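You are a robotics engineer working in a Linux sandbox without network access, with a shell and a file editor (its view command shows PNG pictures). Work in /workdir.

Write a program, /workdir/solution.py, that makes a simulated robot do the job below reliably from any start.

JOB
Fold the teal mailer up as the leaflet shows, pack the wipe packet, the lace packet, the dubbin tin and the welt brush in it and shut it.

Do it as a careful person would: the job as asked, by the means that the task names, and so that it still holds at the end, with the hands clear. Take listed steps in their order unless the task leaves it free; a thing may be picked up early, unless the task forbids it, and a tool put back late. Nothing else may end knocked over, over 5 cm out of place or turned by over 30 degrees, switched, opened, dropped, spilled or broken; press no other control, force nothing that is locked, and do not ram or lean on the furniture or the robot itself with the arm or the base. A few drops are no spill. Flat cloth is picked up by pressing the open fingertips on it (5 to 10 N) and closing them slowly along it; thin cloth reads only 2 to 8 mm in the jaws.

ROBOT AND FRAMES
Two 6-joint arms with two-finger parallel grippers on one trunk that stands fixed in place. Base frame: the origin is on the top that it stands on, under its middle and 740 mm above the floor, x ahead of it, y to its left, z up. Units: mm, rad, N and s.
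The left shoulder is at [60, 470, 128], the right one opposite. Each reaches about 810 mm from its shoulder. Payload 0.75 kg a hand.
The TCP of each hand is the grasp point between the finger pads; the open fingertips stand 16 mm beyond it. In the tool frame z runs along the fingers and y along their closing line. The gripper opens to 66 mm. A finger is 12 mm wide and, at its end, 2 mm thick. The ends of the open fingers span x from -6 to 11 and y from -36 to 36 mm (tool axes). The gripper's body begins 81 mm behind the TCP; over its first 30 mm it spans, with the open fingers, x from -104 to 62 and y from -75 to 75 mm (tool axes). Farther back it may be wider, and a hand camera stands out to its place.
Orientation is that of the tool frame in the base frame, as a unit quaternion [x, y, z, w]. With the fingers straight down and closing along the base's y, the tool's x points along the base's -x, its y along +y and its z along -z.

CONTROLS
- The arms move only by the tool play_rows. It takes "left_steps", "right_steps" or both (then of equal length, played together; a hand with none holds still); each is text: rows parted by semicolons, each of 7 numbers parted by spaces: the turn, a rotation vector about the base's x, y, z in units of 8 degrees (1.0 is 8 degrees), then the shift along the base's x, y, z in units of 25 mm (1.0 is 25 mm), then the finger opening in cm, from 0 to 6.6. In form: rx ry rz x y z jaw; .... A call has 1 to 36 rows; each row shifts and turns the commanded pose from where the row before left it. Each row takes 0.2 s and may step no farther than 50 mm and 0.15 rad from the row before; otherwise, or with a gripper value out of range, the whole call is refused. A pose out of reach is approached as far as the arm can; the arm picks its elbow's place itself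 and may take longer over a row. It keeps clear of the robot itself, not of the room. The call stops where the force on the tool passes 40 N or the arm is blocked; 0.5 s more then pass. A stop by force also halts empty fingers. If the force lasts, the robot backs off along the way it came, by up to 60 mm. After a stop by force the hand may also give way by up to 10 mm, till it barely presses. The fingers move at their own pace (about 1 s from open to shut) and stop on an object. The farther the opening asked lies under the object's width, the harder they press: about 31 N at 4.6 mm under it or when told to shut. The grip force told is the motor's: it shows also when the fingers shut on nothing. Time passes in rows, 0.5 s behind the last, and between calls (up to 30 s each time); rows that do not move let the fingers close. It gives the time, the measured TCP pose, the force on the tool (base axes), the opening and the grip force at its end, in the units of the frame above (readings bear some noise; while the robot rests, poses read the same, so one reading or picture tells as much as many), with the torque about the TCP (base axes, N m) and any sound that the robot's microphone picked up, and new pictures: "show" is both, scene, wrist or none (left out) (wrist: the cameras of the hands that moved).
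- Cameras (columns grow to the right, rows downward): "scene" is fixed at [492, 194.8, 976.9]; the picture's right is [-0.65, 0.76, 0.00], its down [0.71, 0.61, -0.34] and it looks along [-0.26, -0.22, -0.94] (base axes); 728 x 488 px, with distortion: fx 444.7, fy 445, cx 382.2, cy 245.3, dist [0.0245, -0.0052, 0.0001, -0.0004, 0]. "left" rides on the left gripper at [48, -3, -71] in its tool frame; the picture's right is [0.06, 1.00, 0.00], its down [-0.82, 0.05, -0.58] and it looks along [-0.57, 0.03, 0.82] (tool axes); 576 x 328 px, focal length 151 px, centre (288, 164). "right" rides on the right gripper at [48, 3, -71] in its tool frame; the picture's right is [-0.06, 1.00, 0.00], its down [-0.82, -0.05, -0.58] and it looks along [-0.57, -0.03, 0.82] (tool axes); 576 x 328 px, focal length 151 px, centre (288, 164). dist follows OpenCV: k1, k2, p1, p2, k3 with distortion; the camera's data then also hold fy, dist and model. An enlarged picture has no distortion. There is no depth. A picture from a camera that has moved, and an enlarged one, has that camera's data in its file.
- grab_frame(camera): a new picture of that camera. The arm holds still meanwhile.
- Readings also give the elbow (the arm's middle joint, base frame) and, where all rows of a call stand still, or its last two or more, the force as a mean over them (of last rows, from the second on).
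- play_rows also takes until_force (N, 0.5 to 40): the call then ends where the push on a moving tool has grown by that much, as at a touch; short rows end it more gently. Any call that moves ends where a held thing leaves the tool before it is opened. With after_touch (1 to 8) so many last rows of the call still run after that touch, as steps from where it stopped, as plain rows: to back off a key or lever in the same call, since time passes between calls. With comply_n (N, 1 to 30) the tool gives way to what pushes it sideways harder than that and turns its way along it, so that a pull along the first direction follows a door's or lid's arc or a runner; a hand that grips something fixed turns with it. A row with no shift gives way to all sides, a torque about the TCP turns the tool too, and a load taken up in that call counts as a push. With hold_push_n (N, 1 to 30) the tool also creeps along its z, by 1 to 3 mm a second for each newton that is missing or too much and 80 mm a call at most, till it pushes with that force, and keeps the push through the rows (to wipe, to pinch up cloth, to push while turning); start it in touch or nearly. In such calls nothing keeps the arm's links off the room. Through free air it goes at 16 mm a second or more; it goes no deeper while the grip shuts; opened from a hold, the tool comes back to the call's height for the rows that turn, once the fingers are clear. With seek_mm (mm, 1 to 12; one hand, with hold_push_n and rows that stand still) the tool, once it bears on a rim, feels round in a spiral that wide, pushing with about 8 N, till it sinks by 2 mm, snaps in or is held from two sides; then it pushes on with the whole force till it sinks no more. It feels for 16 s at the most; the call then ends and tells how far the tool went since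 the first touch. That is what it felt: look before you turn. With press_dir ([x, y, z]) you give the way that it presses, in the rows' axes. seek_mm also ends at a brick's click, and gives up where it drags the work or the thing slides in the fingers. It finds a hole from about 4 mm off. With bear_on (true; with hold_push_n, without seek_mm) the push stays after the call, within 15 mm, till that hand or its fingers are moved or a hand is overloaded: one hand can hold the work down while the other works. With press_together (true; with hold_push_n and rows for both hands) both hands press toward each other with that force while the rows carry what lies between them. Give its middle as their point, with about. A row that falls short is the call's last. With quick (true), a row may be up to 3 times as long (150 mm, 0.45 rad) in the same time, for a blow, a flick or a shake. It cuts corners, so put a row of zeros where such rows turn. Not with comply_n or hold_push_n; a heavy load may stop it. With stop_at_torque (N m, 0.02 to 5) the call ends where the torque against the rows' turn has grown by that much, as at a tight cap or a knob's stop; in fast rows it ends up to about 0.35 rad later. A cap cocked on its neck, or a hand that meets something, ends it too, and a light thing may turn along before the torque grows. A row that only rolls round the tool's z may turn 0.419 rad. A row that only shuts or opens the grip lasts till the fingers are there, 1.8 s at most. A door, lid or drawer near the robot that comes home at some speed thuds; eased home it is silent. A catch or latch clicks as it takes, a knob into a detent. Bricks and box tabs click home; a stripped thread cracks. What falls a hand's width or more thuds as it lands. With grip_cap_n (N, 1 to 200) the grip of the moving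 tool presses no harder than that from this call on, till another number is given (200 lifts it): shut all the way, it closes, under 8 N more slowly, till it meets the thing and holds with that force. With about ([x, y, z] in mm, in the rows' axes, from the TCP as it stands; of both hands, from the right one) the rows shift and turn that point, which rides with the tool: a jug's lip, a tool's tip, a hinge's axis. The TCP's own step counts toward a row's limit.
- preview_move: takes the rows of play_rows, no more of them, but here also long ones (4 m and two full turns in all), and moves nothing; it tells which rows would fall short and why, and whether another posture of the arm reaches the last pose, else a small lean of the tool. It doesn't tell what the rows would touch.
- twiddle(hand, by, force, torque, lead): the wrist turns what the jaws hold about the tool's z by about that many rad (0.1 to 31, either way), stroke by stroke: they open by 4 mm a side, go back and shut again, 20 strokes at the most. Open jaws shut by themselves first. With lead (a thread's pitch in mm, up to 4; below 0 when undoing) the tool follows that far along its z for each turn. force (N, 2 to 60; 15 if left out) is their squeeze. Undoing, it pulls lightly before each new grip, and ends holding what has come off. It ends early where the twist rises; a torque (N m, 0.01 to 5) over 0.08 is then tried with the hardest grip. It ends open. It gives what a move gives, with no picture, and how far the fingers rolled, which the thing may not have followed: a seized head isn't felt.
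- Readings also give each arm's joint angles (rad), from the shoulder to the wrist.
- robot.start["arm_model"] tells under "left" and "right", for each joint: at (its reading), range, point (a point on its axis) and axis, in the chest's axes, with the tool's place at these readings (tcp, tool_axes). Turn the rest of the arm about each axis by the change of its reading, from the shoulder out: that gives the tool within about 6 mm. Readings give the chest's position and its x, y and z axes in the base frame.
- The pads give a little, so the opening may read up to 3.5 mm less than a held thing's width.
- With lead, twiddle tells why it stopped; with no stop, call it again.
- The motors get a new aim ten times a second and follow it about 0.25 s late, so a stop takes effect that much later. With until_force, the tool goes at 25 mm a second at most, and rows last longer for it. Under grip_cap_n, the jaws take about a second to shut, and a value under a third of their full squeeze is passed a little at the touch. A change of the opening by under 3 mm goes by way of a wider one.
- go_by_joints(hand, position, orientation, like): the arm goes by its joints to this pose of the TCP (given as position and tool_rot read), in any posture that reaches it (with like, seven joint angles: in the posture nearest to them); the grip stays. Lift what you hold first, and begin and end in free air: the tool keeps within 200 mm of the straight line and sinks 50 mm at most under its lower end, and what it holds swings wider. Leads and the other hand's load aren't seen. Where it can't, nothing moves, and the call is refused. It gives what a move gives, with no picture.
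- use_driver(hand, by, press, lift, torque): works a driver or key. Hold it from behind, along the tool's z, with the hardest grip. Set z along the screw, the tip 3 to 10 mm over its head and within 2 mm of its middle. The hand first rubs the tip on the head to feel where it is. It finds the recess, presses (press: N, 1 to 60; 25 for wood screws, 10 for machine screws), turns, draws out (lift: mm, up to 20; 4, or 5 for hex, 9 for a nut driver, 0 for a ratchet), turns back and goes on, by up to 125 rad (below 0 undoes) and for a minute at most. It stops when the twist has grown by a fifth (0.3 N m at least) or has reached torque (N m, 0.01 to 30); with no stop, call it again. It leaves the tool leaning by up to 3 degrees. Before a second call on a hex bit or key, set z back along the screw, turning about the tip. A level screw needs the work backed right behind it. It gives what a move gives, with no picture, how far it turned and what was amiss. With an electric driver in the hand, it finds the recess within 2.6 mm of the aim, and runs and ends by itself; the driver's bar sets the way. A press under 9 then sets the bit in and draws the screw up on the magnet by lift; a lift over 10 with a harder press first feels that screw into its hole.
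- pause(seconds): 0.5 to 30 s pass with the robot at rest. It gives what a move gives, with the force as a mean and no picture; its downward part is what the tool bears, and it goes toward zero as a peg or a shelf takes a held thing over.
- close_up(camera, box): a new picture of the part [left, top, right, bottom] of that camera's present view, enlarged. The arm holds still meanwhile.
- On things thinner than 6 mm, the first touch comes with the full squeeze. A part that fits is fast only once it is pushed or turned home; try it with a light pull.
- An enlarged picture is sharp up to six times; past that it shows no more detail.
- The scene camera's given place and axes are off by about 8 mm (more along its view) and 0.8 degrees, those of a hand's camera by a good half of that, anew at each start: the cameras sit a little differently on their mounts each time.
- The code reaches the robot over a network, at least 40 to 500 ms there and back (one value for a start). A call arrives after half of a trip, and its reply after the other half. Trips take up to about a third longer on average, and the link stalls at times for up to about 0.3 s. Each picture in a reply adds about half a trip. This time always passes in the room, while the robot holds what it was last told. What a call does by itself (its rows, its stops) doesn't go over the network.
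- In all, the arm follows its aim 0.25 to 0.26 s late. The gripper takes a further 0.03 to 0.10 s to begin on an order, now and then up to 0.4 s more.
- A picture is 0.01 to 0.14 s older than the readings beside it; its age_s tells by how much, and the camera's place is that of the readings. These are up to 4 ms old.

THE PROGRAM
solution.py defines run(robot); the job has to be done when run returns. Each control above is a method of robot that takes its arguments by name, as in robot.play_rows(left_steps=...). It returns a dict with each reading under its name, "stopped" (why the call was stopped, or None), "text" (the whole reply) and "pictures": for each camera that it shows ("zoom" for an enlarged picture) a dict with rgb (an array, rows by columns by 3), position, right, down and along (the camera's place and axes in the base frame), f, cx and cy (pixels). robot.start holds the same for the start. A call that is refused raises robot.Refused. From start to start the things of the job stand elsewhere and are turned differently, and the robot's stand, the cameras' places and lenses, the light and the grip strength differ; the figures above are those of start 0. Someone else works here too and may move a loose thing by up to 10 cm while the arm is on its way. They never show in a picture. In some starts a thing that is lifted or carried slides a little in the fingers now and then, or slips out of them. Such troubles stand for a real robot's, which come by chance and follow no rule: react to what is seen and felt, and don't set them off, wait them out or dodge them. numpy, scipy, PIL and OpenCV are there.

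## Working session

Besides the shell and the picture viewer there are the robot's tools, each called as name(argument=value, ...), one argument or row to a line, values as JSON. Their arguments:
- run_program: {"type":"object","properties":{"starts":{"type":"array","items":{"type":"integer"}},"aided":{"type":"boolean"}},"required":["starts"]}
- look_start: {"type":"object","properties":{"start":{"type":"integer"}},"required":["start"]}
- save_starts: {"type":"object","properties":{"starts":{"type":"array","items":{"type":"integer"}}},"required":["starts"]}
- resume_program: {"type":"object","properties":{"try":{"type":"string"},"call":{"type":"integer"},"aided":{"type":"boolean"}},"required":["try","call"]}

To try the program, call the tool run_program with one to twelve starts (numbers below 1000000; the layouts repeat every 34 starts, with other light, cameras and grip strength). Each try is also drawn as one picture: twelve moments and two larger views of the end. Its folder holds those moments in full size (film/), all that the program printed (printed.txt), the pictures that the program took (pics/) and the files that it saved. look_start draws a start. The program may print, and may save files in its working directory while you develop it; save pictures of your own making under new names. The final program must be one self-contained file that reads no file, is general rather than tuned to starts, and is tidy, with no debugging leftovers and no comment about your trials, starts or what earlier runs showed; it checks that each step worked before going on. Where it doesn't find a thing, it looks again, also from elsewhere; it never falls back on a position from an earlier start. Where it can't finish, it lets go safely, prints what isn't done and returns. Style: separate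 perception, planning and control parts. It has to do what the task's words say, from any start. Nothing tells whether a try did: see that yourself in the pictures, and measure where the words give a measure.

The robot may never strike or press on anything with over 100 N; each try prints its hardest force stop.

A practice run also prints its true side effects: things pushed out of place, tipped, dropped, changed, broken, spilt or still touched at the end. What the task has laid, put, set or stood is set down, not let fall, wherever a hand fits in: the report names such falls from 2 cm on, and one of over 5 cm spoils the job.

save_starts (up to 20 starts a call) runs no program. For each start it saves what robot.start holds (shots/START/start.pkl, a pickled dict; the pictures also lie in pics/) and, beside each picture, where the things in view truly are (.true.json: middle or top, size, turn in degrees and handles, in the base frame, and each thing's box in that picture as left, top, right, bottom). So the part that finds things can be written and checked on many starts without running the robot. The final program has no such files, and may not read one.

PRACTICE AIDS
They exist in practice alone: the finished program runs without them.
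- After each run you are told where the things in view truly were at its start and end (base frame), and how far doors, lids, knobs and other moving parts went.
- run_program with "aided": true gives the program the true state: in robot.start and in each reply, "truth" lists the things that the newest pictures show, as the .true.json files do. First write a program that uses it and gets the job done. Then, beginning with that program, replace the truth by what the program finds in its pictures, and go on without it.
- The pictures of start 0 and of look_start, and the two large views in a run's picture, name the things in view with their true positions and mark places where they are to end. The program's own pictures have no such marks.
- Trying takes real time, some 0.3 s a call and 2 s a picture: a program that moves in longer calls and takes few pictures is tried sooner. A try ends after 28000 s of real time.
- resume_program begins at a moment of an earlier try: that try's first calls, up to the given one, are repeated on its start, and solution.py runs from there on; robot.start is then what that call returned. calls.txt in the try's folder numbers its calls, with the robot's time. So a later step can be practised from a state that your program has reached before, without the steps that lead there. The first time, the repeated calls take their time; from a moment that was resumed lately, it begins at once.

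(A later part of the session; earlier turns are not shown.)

```bash
cd /workdir && ls && wc -l src/* && cat build.py && cat mk
```

```text
build.py
dev
lg
mk
old
pics
runs
shots
solution.py
src
start0
tools
view
  121 src/1_geometry.py
  130 src/2_model.py
  264 src/3_perception.py
   96 src/4_things.py
  321 src/5_control.py
  379 src/6_planning.py
  122 src/7_lookout.py
  553 src/8_steps.py
 1986 total
"""build.py [extra files]: src/*.py (+ extra dev files) -> solution.py"""
import sys,glob
def source(extra=()): return '\n\n'.join(open(f).read().strip('\n')+'\n' for f in sorted(glob.glob('/workdir/src/*.py'))+list(extra))
if __name__=='__main__': open('/workdir/solution.py','w').write(source(sys.argv[1:]))
#!/bin/sh
cd /workdir && python3 build.py dev/hooks.py dev/e.py && python3 -m py_compile solution.py && rm -rf __pycache__
```

```bash
cd /workdir && python3 build.py && python3 -m py_compile solution.py && rm -rf __pycache__ && (python3 -m pyflakes solution.py 2>&1 | head) ; sed -n 1,520p solution.py
```

```text
python3.13: No module named pyflakes
"""Fold a roll-end mailer from its flat blank, pack four things in it and shut it.

Parts: geometry, the mailer's model, perception, arm control, planning, and the job's steps.
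Lengths are in mm, forces in N, crease angles in degrees, joint angles in rad.
"""
import re
from dataclasses import dataclass, replace
from functools import partial
from itertools import product

import cv2
import numpy as np
from scipy.spatial.transform import Rotation

# ======================================================================================
# Geometry
# ======================================================================================

LEFT, RIGHT = 1, -1
SIDES = (LEFT, RIGHT)
HAND = {LEFT: "left", RIGHT: "right"}
EX, EY, UP = np.eye(3)


class Trouble(Exception):
    """A step did not go as planned; it may be tried again."""


def expect(condition, complaint):
    if not condition:
        raise Trouble(complaint)


def sind(angle):
    return np.sin(np.radians(angle))


def cosd(angle):
    return np.cos(np.radians(angle))


def unit(v):
    v = np.asarray(v, float)
    return v / np.maximum(np.linalg.norm(v, axis=-1, keepdims=True), 1e-9)


def turn(axis, angle):
    """The rotation by `angle` rad about a unit axis."""
    x, y, z = axis
    cross = np.array([[0, -z, y], [z, 0, -x], [-y, x, 0]])
    return np.eye(3) + np.sin(angle) * cross + (1 - np.cos(angle)) * cross @ cross


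def rotvec(R):
    return Rotation.from_matrix(R).as_rotvec()


def pose(p=(0, 0, 0), R=np.eye(3)):
    T = np.eye(4)
    T[:3, :3], T[:3, 3] = R, p
    return T


def hinged(point, axis, angle):
    """The motion that turns by `angle` rad about the line through `point`."""
    R = turn(axis, angle)
    return pose(point - R @ point, R)


def planar(x, y, yaw):
    return pose([x, y, 0], turn(UP, yaw))


def yaw_of(T):
    return np.arctan2(T[1, 0], T[0, 0])


def twist(x):
    return pose(x[:3], turn(unit(x[3:6]), np.linalg.norm(x[3:6])))


def inverse(T):
    return pose(-T[:3, :3].T @ T[:3, 3], T[:3, :3].T)


def put(T, points):
    return np.asarray(points, float) @ T[:3, :3].T + T[:3, 3]


def is_near(place, goal, distance, degrees):
    return np.linalg.norm(place[:2, 3] - goal[:2, 3]) < distance and abs(yaw_of(inverse(goal) @ place)) < np.radians(degrees)


def blend(A, B, t):
    """The pose at the fraction t of the straight way from A to B."""
    spin = rotvec(B[:3, :3] @ A[:3, :3].T)
    return pose(A[:3, 3] + (B[:3, 3] - A[:3, 3]) * t, turn(unit(spin), np.linalg.norm(spin) * t) @ A[:3, :3])


def frame(z, y):
    """Axes with the given z, and y as near to the given one as it can be."""
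    z = unit(z)
    y = unit(y - z * np.dot(y, z))
    return np.c_[np.cross(y, z), y, z]


def robust_step(residuals, x, sigma, scale, weight=1.0):
    """One Gauss-Newton step that discounts residuals beyond `scale`; x has a zero-mean prior of width sigma.

    Returns the new x, the residuals there and the covariance of x.
    """
    r = residuals(x)
    J = np.array([(residuals(x + 0.01 * e) - r) / 0.01 for e in np.diag(sigma)]).T.reshape(len(r), len(x))
    step = np.zeros(len(x))
    for width in scale * np.array([3, 3, 1, 1, 1, 1]):
        w = weight / (1 + ((r + J @ step) / width) ** 2)
        information = J.T @ (J * w[:, None]) + np.eye(len(x))
        step = -np.linalg.solve(information, J.T @ (w * r) + x / sigma)
    return x + step * sigma, r + J @ step, np.linalg.inv(information) * np.outer(sigma, sigma)


# ======================================================================================
# The mailer's model
#
# Its frame lies under the middle of its floor: X runs toward the front wall, Y to the
# robot's left. A name that ends in + or - is the panel on the +Y or -Y side.
# ======================================================================================

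CARD = 3.0
FRONT, BACK, LID, TUCK = 59.0, -59.0, -120.4, -235.0  # X of the creases on the flat blank
EAR, OUTER, TOP, INNER, WING = 95.0, 98.2, 159.4, 166.1, 87.6  # Y of the creases on the + side
SIGN = {LEFT: "+", RIGHT: "-"}


@dataclass
class Panel:
    parent: str
    pivot: np.ndarray
    axis: np.ndarray
    outline: np.ndarray


def cut_blank():
    panels = {}

    def add(name, parent, pivot, axis, outline):
        panels[name] = Panel(parent, np.array([*pivot, CARD / 2]), axis, np.array(outline, float))

    def add_whole(name, parent, x, axis, half):
        add(name, parent, (x, 0), axis, half + [(a, -b) for a, b in half[::-1]])

    notch = [(119.7 - 11 * sind(a), 11 * cosd(a)) for a in (0, 30, 60, 89)]
    add_whole("floor", "", 0, EY, [(FRONT, OUTER), (BACK, OUTER)])
    add_whole("front", "floor", FRONT, -EY, [(FRONT, EAR), (119.7, EAR)] + notch)
    add_whole("back", "floor", BACK, EY, [(BACK, EAR), (LID, EAR)])
    add_whole("lid", "back", LID, EY, [(LID, WING), (TUCK, WING)])
    add_whole("tuck", "lid", TUCK, EY, [(TUCK, 82.3), (-268, 82.3), (-279, 79.4), (-287, 71.3), (-290, 60.3)])

    def both_ends(half):
        return half + [(-a, b) for a, b in half[::-1]]

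    ear = [(62.5, EAR), (118.2, EAR), (116, 124.8), (101.9, 149.4), (66.5, 149.4), (62.5, 145.4)]
    inner = [(56.4, INNER), (53.3, 224.4), (42, 224.4), (40, 226), (22, 226), (20, 224.4)]
    wing = [(-123.3, WING), (-228, WING), (-210, 138.6), (-171.3, 138.6), (-149, 125.5), (-135, 113), (-126, 100)]
    for side, sign in SIGN.items():
        for name, parent, y, outline in (
            ("front ear", "front", EAR, ear),
            ("back ear", "back", EAR, [(-a, b) for a, b in ear]),
            ("outer", "floor", OUTER, both_ends([(FRONT, OUTER), (60.4, 104), (60.4, TOP)])),
            ("top", "outer" + sign, TOP, both_ends([(56.4, TOP), (56.4, INNER)])),
            ("inner", "top" + sign, INNER, both_ends(inner)),
            ("wing", "lid", WING, wing),
        ):
            add(name + sign, parent, (0, side * y), side * EX, [(a, side * b) for a, b in outline])
    return panels


PANELS = cut_blank()
INDEX = {name: i for i, name in enumerate(PANELS)}


def fold(angles):
    """The placement of each panel, in the order of PANELS, for the given crease angles."""
    placed = np.tile(np.eye(4), (len(PANELS), 1, 1))
    for i, (name, panel) in enumerate(PANELS.items()):
        if panel.parent:
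            placed[i] = placed[INDEX[panel.parent]] @ hinged(panel.pivot, panel.axis, np.radians(angles.get(name, 0)))
    return placed


def outside(name, angles, X, Y):
    """Where the blank's point (X, Y) lies on the outer face of a panel, and the normal that points away from it."""
    T = fold(angles)[INDEX[name]]
    return put(T, [X, Y, 0]), -T[:3, 2]


def carried_by(names):
    """Which panels move with the creases of the named ones."""
    moved = set(names)
    for name, panel in PANELS.items():
        if panel.parent in moved:
            moved.add(name)
    return np.array([name in moved for name in PANELS])


def draw_blank():
    """The flat blank at 2 pixels a mm, each pixel holding its panel's index, or -1."""
    chart = np.full((1300, 1300), -1, np.int16)
    for i, panel in enumerate(PANELS.values()):
        cv2.fillPoly(chart, [np.int32(np.round((panel.outline * 2 + 650) * 16))], i, shift=4)
    return chart


CHART = draw_blank()


def panel_at(xy):
    cell = np.clip(xy * 2 + 650.5, 0, 1299).astype(int)
    return CHART[cell[..., 1], cell[..., 0]]


@dataclass
class Samples:
    """Points along the panels' outlines, on the flat blank."""

    panel: np.ndarray
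    xy: np.ndarray
    tangent: np.ndarray
    outward: np.ndarray
    crease: np.ndarray


def sample_outlines(step=4.0):
    rows = []
    for i, panel in enumerate(PANELS.values()):
        corners, following = panel.outline, np.roll(panel.outline, -1, 0)
        winding = np.sign((corners[:, 0] * following[:, 1] - corners[:, 1] * following[:, 0]).sum())
        for a, b in zip(corners, following):
            count, tangent = int(np.linalg.norm(b - a) / step), unit(b - a)
            outward = winding * np.array([tangent[1], -tangent[0]])
            for xy in a + (b - a) * (np.arange(count)[:, None] + 0.5) / max(count, 1):
                neighbour = panel_at(xy + outward)
                if neighbour < i or neighbour < 0:  # a crease is sampled once, with the panel that it carries
                    rows.append([i, *xy, *tangent, 0, *outward, 0, neighbour >= 0])
    rows = np.array(rows)
    return Samples(rows[:, 0].astype(int), rows[:, 1:3], rows[:, 3:6], rows[:, 6:9], rows[:, 9] > 0)


SAMPLES = sample_outlines()


# ======================================================================================
# Perception: pictures, and the mailer in them
# ======================================================================================

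TEAL = 0.13  # (green - red) / (green + red) above which a pixel is taken for the card
WOOD = -0.04  # and below which it is taken for the table


def tealness(rgb):
    return (rgb[..., 1] - rgb[..., 0]) / (rgb[..., 1] + rgb[..., 0] + 20)


def told_pose(picture):
    axes = np.c_[picture["right"], picture["down"], picture["along"]]
    return pose(picture["position"], Rotation.from_matrix(axes).as_matrix())


def log_colours(rgb):
    red, green, blue = np.moveaxis(np.log(rgb + 8), -1, 0)
    return np.stack([red - green, blue - green, green], -1)


def table_colour(image):
    colours = log_colours(image[::4, ::4]).reshape(-1, 3)
    return np.median(colours[(colours[:, 0] > 0.15) & (colours[:, 1] < -0.1)], axis=0)


class View:
    """A picture, with its lens, its camera's pose in the base frame, and the table's colour to that camera."""

    def __init__(self, picture, correction=np.eye(4), table=None):
        self.image = cv2.GaussianBlur(picture["rgb"].astype(np.float32), (0, 0), 0.8)
        self.teal = tealness(self.image)
        self.size = np.array(self.teal.shape[::-1])
        self.f = picture["f"]
        self.focal = np.array([self.f, picture.get("fy", self.f)])
        self.centre = np.array([picture["cx"], picture["cy"]]) - 0.5
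        self.distortion = picture.get("dist", (0, 0))
        self.pose = correction @ told_pose(picture)
        self.table = table_colour(self.image) if table is None else table

    def project(self, points, camera=None):
        """The pixels and depths of points; `camera` is the camera's pose in their frame, if not the base frame."""
        camera = self.pose if camera is None else camera
        seen = (points - camera[:3, 3]) @ camera[:3, :3]
        xy = seen[..., :2] / np.maximum(seen[..., 2:], 1e-3)
        r2 = np.minimum((xy**2).sum(-1, keepdims=True), 3)
        return xy * (1 + self.distortion[0] * r2 + self.distortion[1] * r2**2) * self.focal + self.centre, seen[..., 2]

    def shows(self, pixels, depths):
        return (depths > 20) & (pixels > 3).all(-1) & (pixels < self.size - 4).all(-1)


def look_up(image, pixels):
    """The image's values at a table of pixels; zero outside it."""
    return cv2.remap(image, pixels.astype(np.float32), None, cv2.INTER_LINEAR)


def card_distance(placed, eye, points):
    """For each panel and point, how far from the eye the line of sight meets that panel, in units of the point's own distance."""
    eyes = np.einsum("kji,kj->ki", placed[:, :3, :3], eye - placed[:, :3, 3])[:, None]
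    rays = (points - eye) @ placed[:, :3, :3]
    own = np.arange(len(placed))[:, None]
    nearest = np.full(rays.shape[:2], np.inf)
    for face in (0.3, CARD - 0.3):
        t = (face - eyes[..., 2]) / np.where(rays[..., 2] == 0, 1e-9, rays[..., 2])
        met = (t > 0) & (panel_at(eyes[..., :2] + rays[..., :2] * t[..., None]) == own)
        nearest = np.minimum(nearest, np.where(met, t, np.inf))
    return nearest


class Edges:
    """Where a picture should change from the card's teal to the table or to the card's brown cut.

    `margin` is how far, in mm, no other panel may lie beyond an edge against the table.
    """

    def __init__(self, view, camera, placed, margin=1.5, panels=None):
        eye = camera[:3, 3]
        chosen = np.flatnonzero(np.ones(len(SAMPLES.panel)) if panels is None else panels[SAMPLES.panel])
        self.panel, crease = SAMPLES.panel[chosen], SAMPLES.crease[chosen]
        axes = placed[self.panel, :3, :3]
        upper = ((eye - placed[self.panel, :3, 3]) * axes[:, :, 2]).sum(1) > CARD / 2
        self.local = np.c_[SAMPLES.xy[chosen], np.where(crease, CARD / 2, upper * CARD), np.ones(len(chosen))]
        points = self.place(placed)
        ray = unit(points - eye)
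        tangent, outward = (np.einsum("nij,nj->ni", axes, v[chosen]) for v in (SAMPLES.tangent, SAMPLES.outward))
        across = unit(np.cross(ray, tangent))
        facing = (across * outward).sum(1)
        across *= np.where(facing < 0, -1, 1)[:, None]
        cut = np.maximum(0, -(outward * ray).sum(1)) * CARD * ~crease
        self.bulge = crease * CARD / 2

        distance = np.linalg.norm(points - eye, axis=1)
        met = card_distance(placed, eye, points + across * (self.bulge - 0.6)[:, None])
        met[self.panel, np.arange(len(chosen))] = np.inf
        visible = (1 - met.min(0)) * distance < 2.5
        clear = np.ones(len(chosen), bool)
        for gap in np.arange(1.5, margin + 0.1, 3):
            clear &= np.isinf(card_distance(placed, eye, points + across * (self.bulge + cut + gap)[:, None])).all(0)

        self.pixel, depth = view.project(points, camera)
        self.scale = view.f / np.maximum(depth, 1)  # pixels a mm
        along = view.project(points + tangent, camera)[0] - self.pixel
        self.normal = unit(np.c_[-along[:, 1], along[:, 0]])
        self.normal *= np.sign((self.normal * (view.project(points + across, camera)[0] - self.pixel)).sum(1))[:, None]
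        self.clear = clear
        self.keep(visible & view.shows(self.pixel, depth) & (clear | (cut * self.scale > 1.2)))

    def keep(self, which):
        for name, value in vars(self).items():
            setattr(self, name, value[which])

    def place(self, placed):
        return np.einsum("nij,nj->ni", placed[self.panel, :3], self.local)

    def profiles(self, image, offsets):
        """The image across each edge, at offsets in pixels."""
        steps = offsets + (self.bulge * self.scale)[:, None]
        return look_up(image, self.pixel[:, None] + self.normal[:, None] * steps[..., None])

    def match(self, view, reach):
        """Keep the edges that the picture shows within `reach` mm, and note where it does."""
        if not len(self.panel):
            self.found = self.pixel
            return
        limit = np.clip(reach * self.scale, 2.5, 70)[:, None]
        offsets = np.arange(-int(limit.max()) - 4, int(limit.max()) + 5)
        colours = self.profiles(view.image, offsets)
        teal, excess = tealness(colours), colours[..., 1] - colours[..., 0]

        def shifted(table, by):
            return np.roll(table, -by, 1)

        drop = shifted(excess, -1) - shifted(excess, 1)
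        beyond = np.minimum.reduce([shifted(teal, by) for by in (1, 2, 3, 4)])
        good = (shifted(teal, -2) > TEAL) & (beyond < np.minimum(shifted(teal, -2) - 0.12, WOOD if reach > 2.6 else 0.15))
        good &= (drop >= shifted(drop, -1)) & (drop >= shifted(drop, 1)) & (drop > 4) & (np.abs(offsets) <= limit)
        merit = np.where(good, np.sqrt(np.abs(drop)) * (1.5 - np.abs(offsets) / limit), 0)
        rows, best = np.arange(len(merit)), np.clip(merit.argmax(1), 1, len(offsets) - 2)
        before, peak, after = (drop[rows, best + by] for by in (-1, 0, 1))
        fraction = np.clip((before - after) / np.minimum(2 * (before - 2 * peak + after), -1e-6), -0.5, 0.5)
        self.found = self.pixel + self.normal * (offsets[best] + fraction)[:, None]
        self.keep(merit[rows, best] > 0)

    def misfit(self, view, camera, placed):
        return ((view.project(self.place(placed), camera)[0] - self.found) * self.normal).sum(1) / self.scale

    def support(self, view):
        """How many of the edges the picture bears out, less those that it gainsays."""
        if not len(self.panel):
            return 0.0
        teal = self.profiles(view.teal, np.maximum(self.scale, 0.8)[:, None] * np.arange(-4, 4.1))
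        inner, outer = teal[:, :5].max(1), teal[:, 3:].min(1)
        seen = (inner > TEAL) & (outer < np.minimum(inner - 0.12, 0.15)) & (teal[:, :5].argmax(1) <= teal[:, 3:].argmin(1) + 3)
        return float(seen.sum() - (inner < WOOD).sum() - 0.5 * (~seen & (outer > TEAL)).sum())


@dataclass
class Fit:
    x: np.ndarray
    covariance: np.ndarray
    inliers: int


def fit_model(views, state, sigma, reach, panels=None):
    """Fit parameters, with a zero-mean prior of width sigma, to edges that lie up to `reach` mm off.

    state(x) gives the views' cameras in the mailer's frame, and the crease angles.
    """
    sigma = np.asarray(sigma, float)
    x = np.zeros(len(sigma))
    for span in [r for r in (30, 25, 18, 12, 8, 5, 3, 2, 1.5) if r <= reach]:
        cameras, angles = state(x)
        edges = [Edges(view, camera, fold(angles), 5 if span > 2.6 else 1.5, panels) for view, camera in zip(views, cameras)]
        for view, found in zip(views, edges):
            found.match(view, span)

        def residuals(x):
            cameras, angles = state(x)
            placed = fold(angles)
            return np.concatenate([e.misfit(v, c, placed) for v, c, e in zip(views, cameras, edges)])

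        x, misfit, covariance = robust_step(residuals, x, sigma, span / 5, 0.25 / max(span / 5, 0.5) ** 2)
    return Fit(x, covariance, int((np.abs(misfit) < 0.7).sum()))


def fit_camera(view, place, ahead, sigma, reach):
    """Fit a view's camera pose to the flat blank at `place`, turning it about a point `ahead` mm before it.

    Returns the pose of that point's frame as fitted, and the fit.
    """
    about = pose([0, 0, ahead])
    start = inverse(place) @ view.pose @ about
    fit = fit_model([view], lambda x: ([start @ twist(x) @ inverse(about)], {}), sigma, reach)
    return place @ start @ twist(fit.x), fit


class Mailer:
    """What is known of the mailer: its place on the table and its crease angles."""

    def __init__(self, place=np.eye(4), angles=None):
        self.place = place
        self.angles = angles or dict.fromkeys(PANELS, 0.0)

    def bounds(self):
        """Points that span the room in which it is seen."""
        corners = np.concatenate([put(T, np.insert(panel.outline, 2, 0, 1)) for T, panel in zip(fold(self.angles), PANELS.values())])
        corners = put(self.place, corners)
        return np.r_[corners - 25, corners + 25, put(self.place, [120 * UP])]

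    def search(self, view, span, yaw_span):
        """Find the mailer in one view, up to `span` mm and `yaw_span` degrees from its supposed place."""
        placed = fold(self.angles)
        for step, yaw_step in ((12, 5), (4, 1.5)):
            camera = inverse(self.place) @ view.pose
            ground = np.stack(np.meshgrid(np.arange(-330, 170, 10), np.arange(-270, 271, 10), [1.5]), -1).reshape(-1, 3)
            met = card_distance(placed, camera[:3, 3], ground).min(0)
            on = np.isfinite(met)
            shape = on.reshape(55, 50).astype(np.uint8)
            around = (cv2.dilate(shape, np.ones((7, 7))) > shape).ravel()
            points = np.r_[camera[:3, 3] + (ground[on] - camera[:3, 3]) * met[on, None], ground[around]]
            weights = np.r_[np.ones(on.sum()), -np.ones(around.sum())]
            card = np.float32(view.teal > TEAL) - np.float32(view.teal < WOOD)
            offsets = np.arange(-span, span + 1, step)
            shifts = np.stack(np.meshgrid(offsets, offsets, [0]), -1).reshape(-1, 3)
            options = []
            for yaw in yaw_of(self.place) + np.radians(np.arange(-yaw_span, yaw_span + 0.1, yaw_step)):
                turned = planar(*self.place[:2, 3], yaw)
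                score = look_up(card, view.project(put(turned, points) + shifts[:, None])[0]) @ weights
                options.append((score.max(), pose(shifts[score.argmax()]) @ turned))
            score, self.place = max(options, key=lambda option: option[0])
            span, yaw_span = step, yaw_step
        return score / len(weights)

    def refine(self, views, reach, slack, panels=None):
        """Fit the place, and the angles named in `slack` (with how many degrees each may be off)."""

        def state(x):
            angles = dict(self.angles, **{name: self.angles[name] + d for name, d in zip(slack, x[3:])})
            return [inverse(self.place @ planar(*x[:3])) @ view.pose for view in views], angles

        fit = fit_model(views, state, [10, 10, 0.08, *slack.values()], reach, panels)
        self.angles = state(fit.x)[1]
        self.place = self.place @ planar(*fit.x[:3])
        return fit

    def edges(self, views, angles, panels=None):
        placed = fold(angles)
        return [Edges(view, inverse(self.place) @ view.pose, placed, panels=panels) for view in views]

    def choose(self, views, options):
        """Adopt that one of the options, each giving the angles of some creases, which the views bear out best."""
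        panels = carried_by(options[0])

        def support(angles):
            return sum(edges.support(view) for view, edges in zip(views, self.edges(views, angles, panels)))

        self.angles = max((dict(self.angles, **option) for option in options), key=support)

    def agreement(self, views, panels=None):
        """The share of its edges that the views bear out, less the share that they gainsay."""
        edges = self.edges(views, self.angles, panels)
        return sum(e.support(view) for view, e in zip(views, edges)) / (1 + sum(len(e.panel) for e in edges))


# ======================================================================================
# Perception: the things to be packed
# ======================================================================================
```

run_program(
  starts=[1022,1025,1027,1030,1036,1037,1045,1050,1051,1020,1023,1032],
  aided=false,
)

```text
start 1022: the program ran to its end; ended at 1050 s after 629 calls; force stops 0; side effects: none; picture: runs/076_start1022/film.png
truly, at the start (base frame, mm): teal mailer middle [213.0, 105.0, 2.0], turned 89.0 degrees; wipe packet middle [5.0, 303.0, 9.0], turned -147.0 degrees; teal mailer inside top [209.0, 105.0, 3.0], turned 89.0 degrees; lace packet middle [230.0, 488.0, 9.0], turned 103.0 degrees; dubbin tin middle [295.0, -185.0, 9.0], turned 44.0 degrees; welt brush middle [23.0, -152.0, 10.0], turned -140.0 degrees; teal mailer right inner wall middle [217.0, 301.0, 2.0], turned to 0.0 degrees (shut 90.0, open 0.0); teal mailer right front ear middle [303.0, 225.0, 2.0], turned to -0.0 degrees (shut 90.0, open 0.0); teal mailer right wall top middle [216.0, 268.0, 2.0], turned to 0.0 degrees (shut 90.0, open 0.0); teal mailer right outer wall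 middle [215.0, 234.0, 2.0], turned to -0.0 degrees (shut 90.0, open 0.0); teal mailer right back ear middle [127.0, 228.0, 2.0], turned to 0.0 degrees (shut 90.0, open 0.0); teal mailer front wall middle [302.0, 104.0, 2.0], turned to 0.0 degrees (shut 90.0, open 0.0); teal mailer right lid wing middle [37.0, 218.0, 2.0], turned to 0.0 degrees (shut 90.0, open 0.0); teal mailer back wall middle [123.0, 107.0, 2.0], turned to -0.0 degrees (shut 90.0, open 0.0)
truly, at the end (base frame, mm): teal mailer middle [183.0, 3.0, 2.0], turned 85.0 degrees; lace packet middle [181.0, 32.0, 12.0], turned 175.0 degrees; dubbin tin middle [173.0, -26.0, 29.0], turned 8.0 degrees; teal mailer right wall top middle [191.0, 98.0, 63.0], turned to 88.6 degrees (shut 90.0, open 0.0); teal mailer left wall top middle [175.0, -92.0, 63.0], turned to 88.3 degrees (shut 90.0, open 0.0); teal mailer right outer wall middle [191.0, 101.0, 32.0], turned to 89.5 degrees (shut 90.0, open 0.0); teal mailer left front ear middle [211.0, -95.0, 33.0], turned to 89.5 degrees (shut 90.0, open 0.0); teal mailer right back ear middle [155.0, 101.0, 33.0], turned to 89.5 degrees (shut 90.0, open 0.0); teal mailer right inner wall middle [191.0, 94.0, 33.0], turned to 90.7 degrees (shut 90.0, open 0.0); teal mailer right front ear middle [226.0, 95.0, 33.0], turned to 89.5 degrees (shut 90.0, open 0.0); teal mailer left outer wall middle [175.0, -95.0, 32.0], turned to 89.5 degrees (shut 90.0, open 0.0); teal mailer left inner wall middle [176.0, -88.0, 33.0], turned to 91.0 degrees (shut 90.0, open 0.0); teal mailer left lid wing middle [169.0, -83.0, 39.0], turned to 88.9 degrees (shut 90.0, open 0.0); teal mailer left back ear middle [140.0, -89.0, 33.0], turned to 89.5 degrees (shut 90.0, open 0.0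); teal mailer lid middle [176.0, 4.0, 61.0], turned to 96.7 degrees (shut 90.0, open 0.0); teal mailer tuck flap middle [236.0, -1.0, 33.0], turned to 81.7 degrees (shut 90.0, open 0.0)
truly, parts that move: teal mailer right inner wall turns from 90 (shut) to 0 (open) degrees: 0 at the start, 0 to 107.8 on the way, 90.7 at the end; teal mailer right front ear turns from 90 (shut) to 0 (open) degrees: -0 at the start, -75.9 to 133.6 on the way, 89.5 at the end; teal mailer right wall top turns from 90 (shut) to 0 (open) degrees: 0 at the start, 0 to 96.5 on the way, 88.6 at the end; teal mailer right outer wall turns from 90 (shut) to 0 (open) degrees: -0 at the start, -0 to 90.1 on the way, 89.5 at the end; teal mailer right back ear turns from 90 (shut) to 0 (open) degrees: 0 at the start, 0 to 89.7 on the way, 89.5 at the end; teal mailer front wall turns from 90 (shut) to 0 (open) degrees: 0 at the start, 0 to 160.7 on the way, 85 at the end; teal mailer right lid wing turns from 90 (shut) to 0 (open) degrees: 0 at the start, 0 to 94.1 on the way, 88.9 at the end; teal mailer back wall turns from 90 (shut) to 0 (open) degrees: -0 at the start, -0.9 to 88.8 on the way, 84.2 at the end
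The mailer is folded, packed and shut.

start 1025: the program ran to its end; ended at 895 s after 637 calls; force stops 0; side effects: none; picture: runs/076_start1025/film.png
truly, at the start (base frame, mm): teal mailer middle [345.0, 65.0, 2.0], turned 100.0 degrees; wipe packet middle [84.0, 317.0, 9.0], turned 178.0 degrees; teal mailer inside top [341.0, 64.0, 3.0], turned 100.0 degrees; lace packet middle [383.0, 352.0, 9.0], turned -73.0 degrees; dubbin tin middle [230.0, -284.0, 9.0], turned 53.0 degrees; welt brush middle [54.0, -146.0, 10.0], turned 136.0 degrees; teal mailer left outer wall middle [367.0, -63.0, 2.0], turned to -0.0 degrees (shut 90.0, open 0.0); teal mailer left wall top middle [373.0, -96.0, 2.0], turned to 0.0 degrees (shut 90.0, open 0.0); teal mailer left back ear middle [279.0, -70.0, 2.0], turned to 0.0 degrees (shut 90.0, open 0.0); teal mailer left front ear middle [452.0, -40.0, 2.0], turned to -0.0 degrees (shut 90.0, open 0.0); teal mailer left inner wall middle [379.0, -129.0, 2.0], turned to 0.0 degrees (shut 90.0, open 0.0); teal mailer back wall middle [256.0, 49.0, 2.0], turned to -0.0 degrees (shut 90.0, open 0.0); teal mailer front wall middle [432.0, 80.0, 2.0], turned to 0.0 degrees (shut 90.0, open 0.0); teal mailer left lid wing middle [188.0, -74.0, 2.0], turned to 0.0 degrees (shut 90.0, open 0.0); teal mailer lid middle [170.0, 34.0, 2.0], turned to -0.0 degrees (shut 90.0, open 0.0); teal mailer right outer wall middle [322.0, 192.0, 2.0], turned to -0.0 degrees (shut 90.0, open 0.0)
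truly, at the end (base frame, mm): teal mailer middle [172.0, 0.0, 2.0], turned 83.0 degrees; lace packet middle [171.0, 30.0, 12.0], turned -7.0 degrees; dubbin tin middle [163.0, -29.0, 29.0], turned 32.0 degrees; teal mailer left wall top middle [161.0, -95.0, 63.0], turned to 87.8 degrees (shut 90.0, open 0.0); teal mailer right wall top middle [184.0, 94.0, 63.0], turned to 88.0 degrees (shut 90.0, open 0.0); teal mailer left front ear middle [196.0, -99.0, 33.0], turned to 89.5 degrees (shut 90.0, open 0.0); teal mailer left outer wall middle [160.0, -98.0, 32.0], turned to 89.5 degrees (shut 90.0, open 0.0); teal mailer right outer wall middle [184.0, 97.0, 32.0], turned to 89.5 degrees (shut 90.0, open 0.0); teal mailer left inner wall middle [161.0, -91.0, 33.0], turned to 91.5 degrees (shut 90.0, open 0.0); teal mailer left lid wing middle [155.0, -86.0, 39.0], turned to 88.9 degrees (shut 90.0, open 0.0); teal mailer right lid wing middle [176.0, 87.0, 39.0], turned to 88.9 degrees (shut 90.0, open 0.0); teal mailer right back ear middle [148.0, 98.0, 33.0], turned to 89.5 degrees (shut 90.0, open 0.0); teal mailer right front ear middle [219.0, 90.0, 33.0], turned to 89.5 degrees (shut 90.0, open 0.0); teal mailer right inner wall middle [183.0, 90.0, 33.0], turned to 91.3 degrees (shut 90.0, open 0.0); teal mailer left back ear middle [125.0, -91.0, 33.0], turned to 89.5 degrees (shut 90.0, open 0.0); teal mailer lid middle [165.0, 1.0, 62.0], turned to 96.3 degrees (shut 90.0, open 0.0)
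truly, parts that move: teal mailer left outer wall turns from 90 (shut) to 0 (open) degrees: -0 at the start, -0 to 90.1 on the way, 89.5 at the end; teal mailer left wall top turns from 90 (shut) to 0 (open) degrees: 0 at the start, 0 to 88.1 on the way, 87.8 at the end; teal mailer left back ear turns from 90 (shut) to 0 (open) degrees: 0 at the start, 0 to 93.6 on the way, 89.5 at the end; teal mailer left front ear turns from 90 (shut) to 0 (open) degrees: -0 at the start, -73.7 to 128.1 on the way, 89.5 at the end; teal mailer left inner wall turns from 90 (shut) to 0 (open) degrees: 0 at the start, 0 to 110.9 on the way, 91.5 at the end; teal mailer back wall turns from 90 (shut) to 0 (open) degrees: -0 at the start, -0.4 to 92 on the way, 84.1 at the end; teal mailer front wall turns from 90 (shut) to 0 (open) degrees: 0 at the start, 0 to 160.5 on the way, 84.1 at the end; teal mailer left lid wing turns from 90 (shut) to 0 (open) degrees: 0 at the start, 0 to 94.1 on the way, 88.9 at the end
The mailer is folded, packed and shut.

start 1027: the program ran to its end; ended at 1139 s after 687 calls; force stops 0; side effects: none; picture: runs/076_start1027/film.png
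truly, at the start (base frame, mm): teal mailer middle [268.0, 94.0, 2.0], turned 85.0 degrees; wipe packet middle [164.0, 317.0, 9.0], turned -22.0 degrees; teal mailer inside top [264.0, 95.0, 3.0], turned 85.0 degrees; lace packet middle [-9.0, 354.0, 9.0], turned 179.0 degrees; dubbin tin middle [207.0, -215.0, 9.0], turned 144.0 degrees; welt brush middle [366.0, -156.0, 10.0], turned -60.0 degrees; teal mailer left outer wall middle [256.0, -34.0, 2.0], turned to -0.0 degrees (shut 90.0, open 0.0); teal mailer left wall top middle [253.0, -68.0, 2.0], turned to 0.0 degrees (shut 90.0, open 0.0); teal mailer left front ear middle [344.0, -35.0, 2.0], turned to -0.0 degrees (shut 90.0, open 0.0); teal mailer left inner wall middle [250.0, -101.0, 2.0], turned to 0.0 degrees (shut 90.0, open 0.0); teal mailer left back ear middle [169.0, -18.0, 2.0], turned to 0.0 degrees (shut 90.0, open 0.0); teal mailer front wall middle [357.0, 86.0, 2.0], turned to 0.0 degrees (shut 90.0, open 0.0); teal mailer right inner wall middle [287.0, 289.0, 2.0], turned to 0.0 degrees (shut 90.0, open 0.0); teal mailer right front ear middle [368.0, 206.0, 2.0], turned to -0.0 degrees (shut 90.0, open 0.0); teal mailer right wall top middle [284.0, 256.0, 2.0], turned to 0.0 degrees (shut 90.0, open 0.0); teal mailer back wall middle [179.0, 103.0, 2.0], turned to -0.0 degrees (shut 90.0, open 0.0)
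truly, at the end (base frame, mm): teal mailer middle [177.0, 2.0, 2.0], turned 84.0 degrees; wipe packet middle [171.0, -30.0, 12.0], turned -6.0 degrees; teal mailer inside top [173.0, 3.0, 3.0], turned 84.0 degrees; welt brush middle [175.0, 32.0, 30.0], turned -6.0 degrees; teal mailer right wall top middle [187.0, 97.0, 63.0], turned to 88.4 degrees (shut 90.0, open 0.0); teal mailer left wall top middle [166.0, -92.0, 63.0], turned to 88.2 degrees (shut 90.0, open 0.0); teal mailer left front ear middle [201.0, -96.0, 33.0], turned to 89.5 degrees (shut 90.0, open 0.0); teal mailer right outer wall middle [188.0, 100.0, 32.0], turned to 89.5 degrees (shut 90.0, open 0.0); teal mailer left outer wall middle [165.0, -96.0, 32.0], turned to 89.5 degrees (shut 90.0, open 0.0); teal mailer right lid wing middle [180.0, 90.0, 40.0], turned to 88.9 degrees (shut 90.0, open 0.0); teal mailer right back ear middle [152.0, 101.0, 33.0], turned to 89.5 degrees (shut 90.0, open 0.0); teal mailer right front ear middle [223.0, 93.0, 33.0], turned to 89.5 degrees (shut 90.0, open 0.0); teal mailer right inner wall middle [187.0, 93.0, 33.0], turned to 91.0 degrees (shut 90.0, open 0.0); teal mailer left lid wing middle [160.0, -84.0, 40.0], turned to 88.9 degrees (shut 90.0, open 0.0); teal mailer left inner wall middle [166.0, -89.0, 33.0], turned to 91.2 degrees (shut 90.0, open 0.0); teal mailer left back ear middle [130.0, -88.0, 33.0], turned to 89.5 degrees (shut 90.0, open 0.0)
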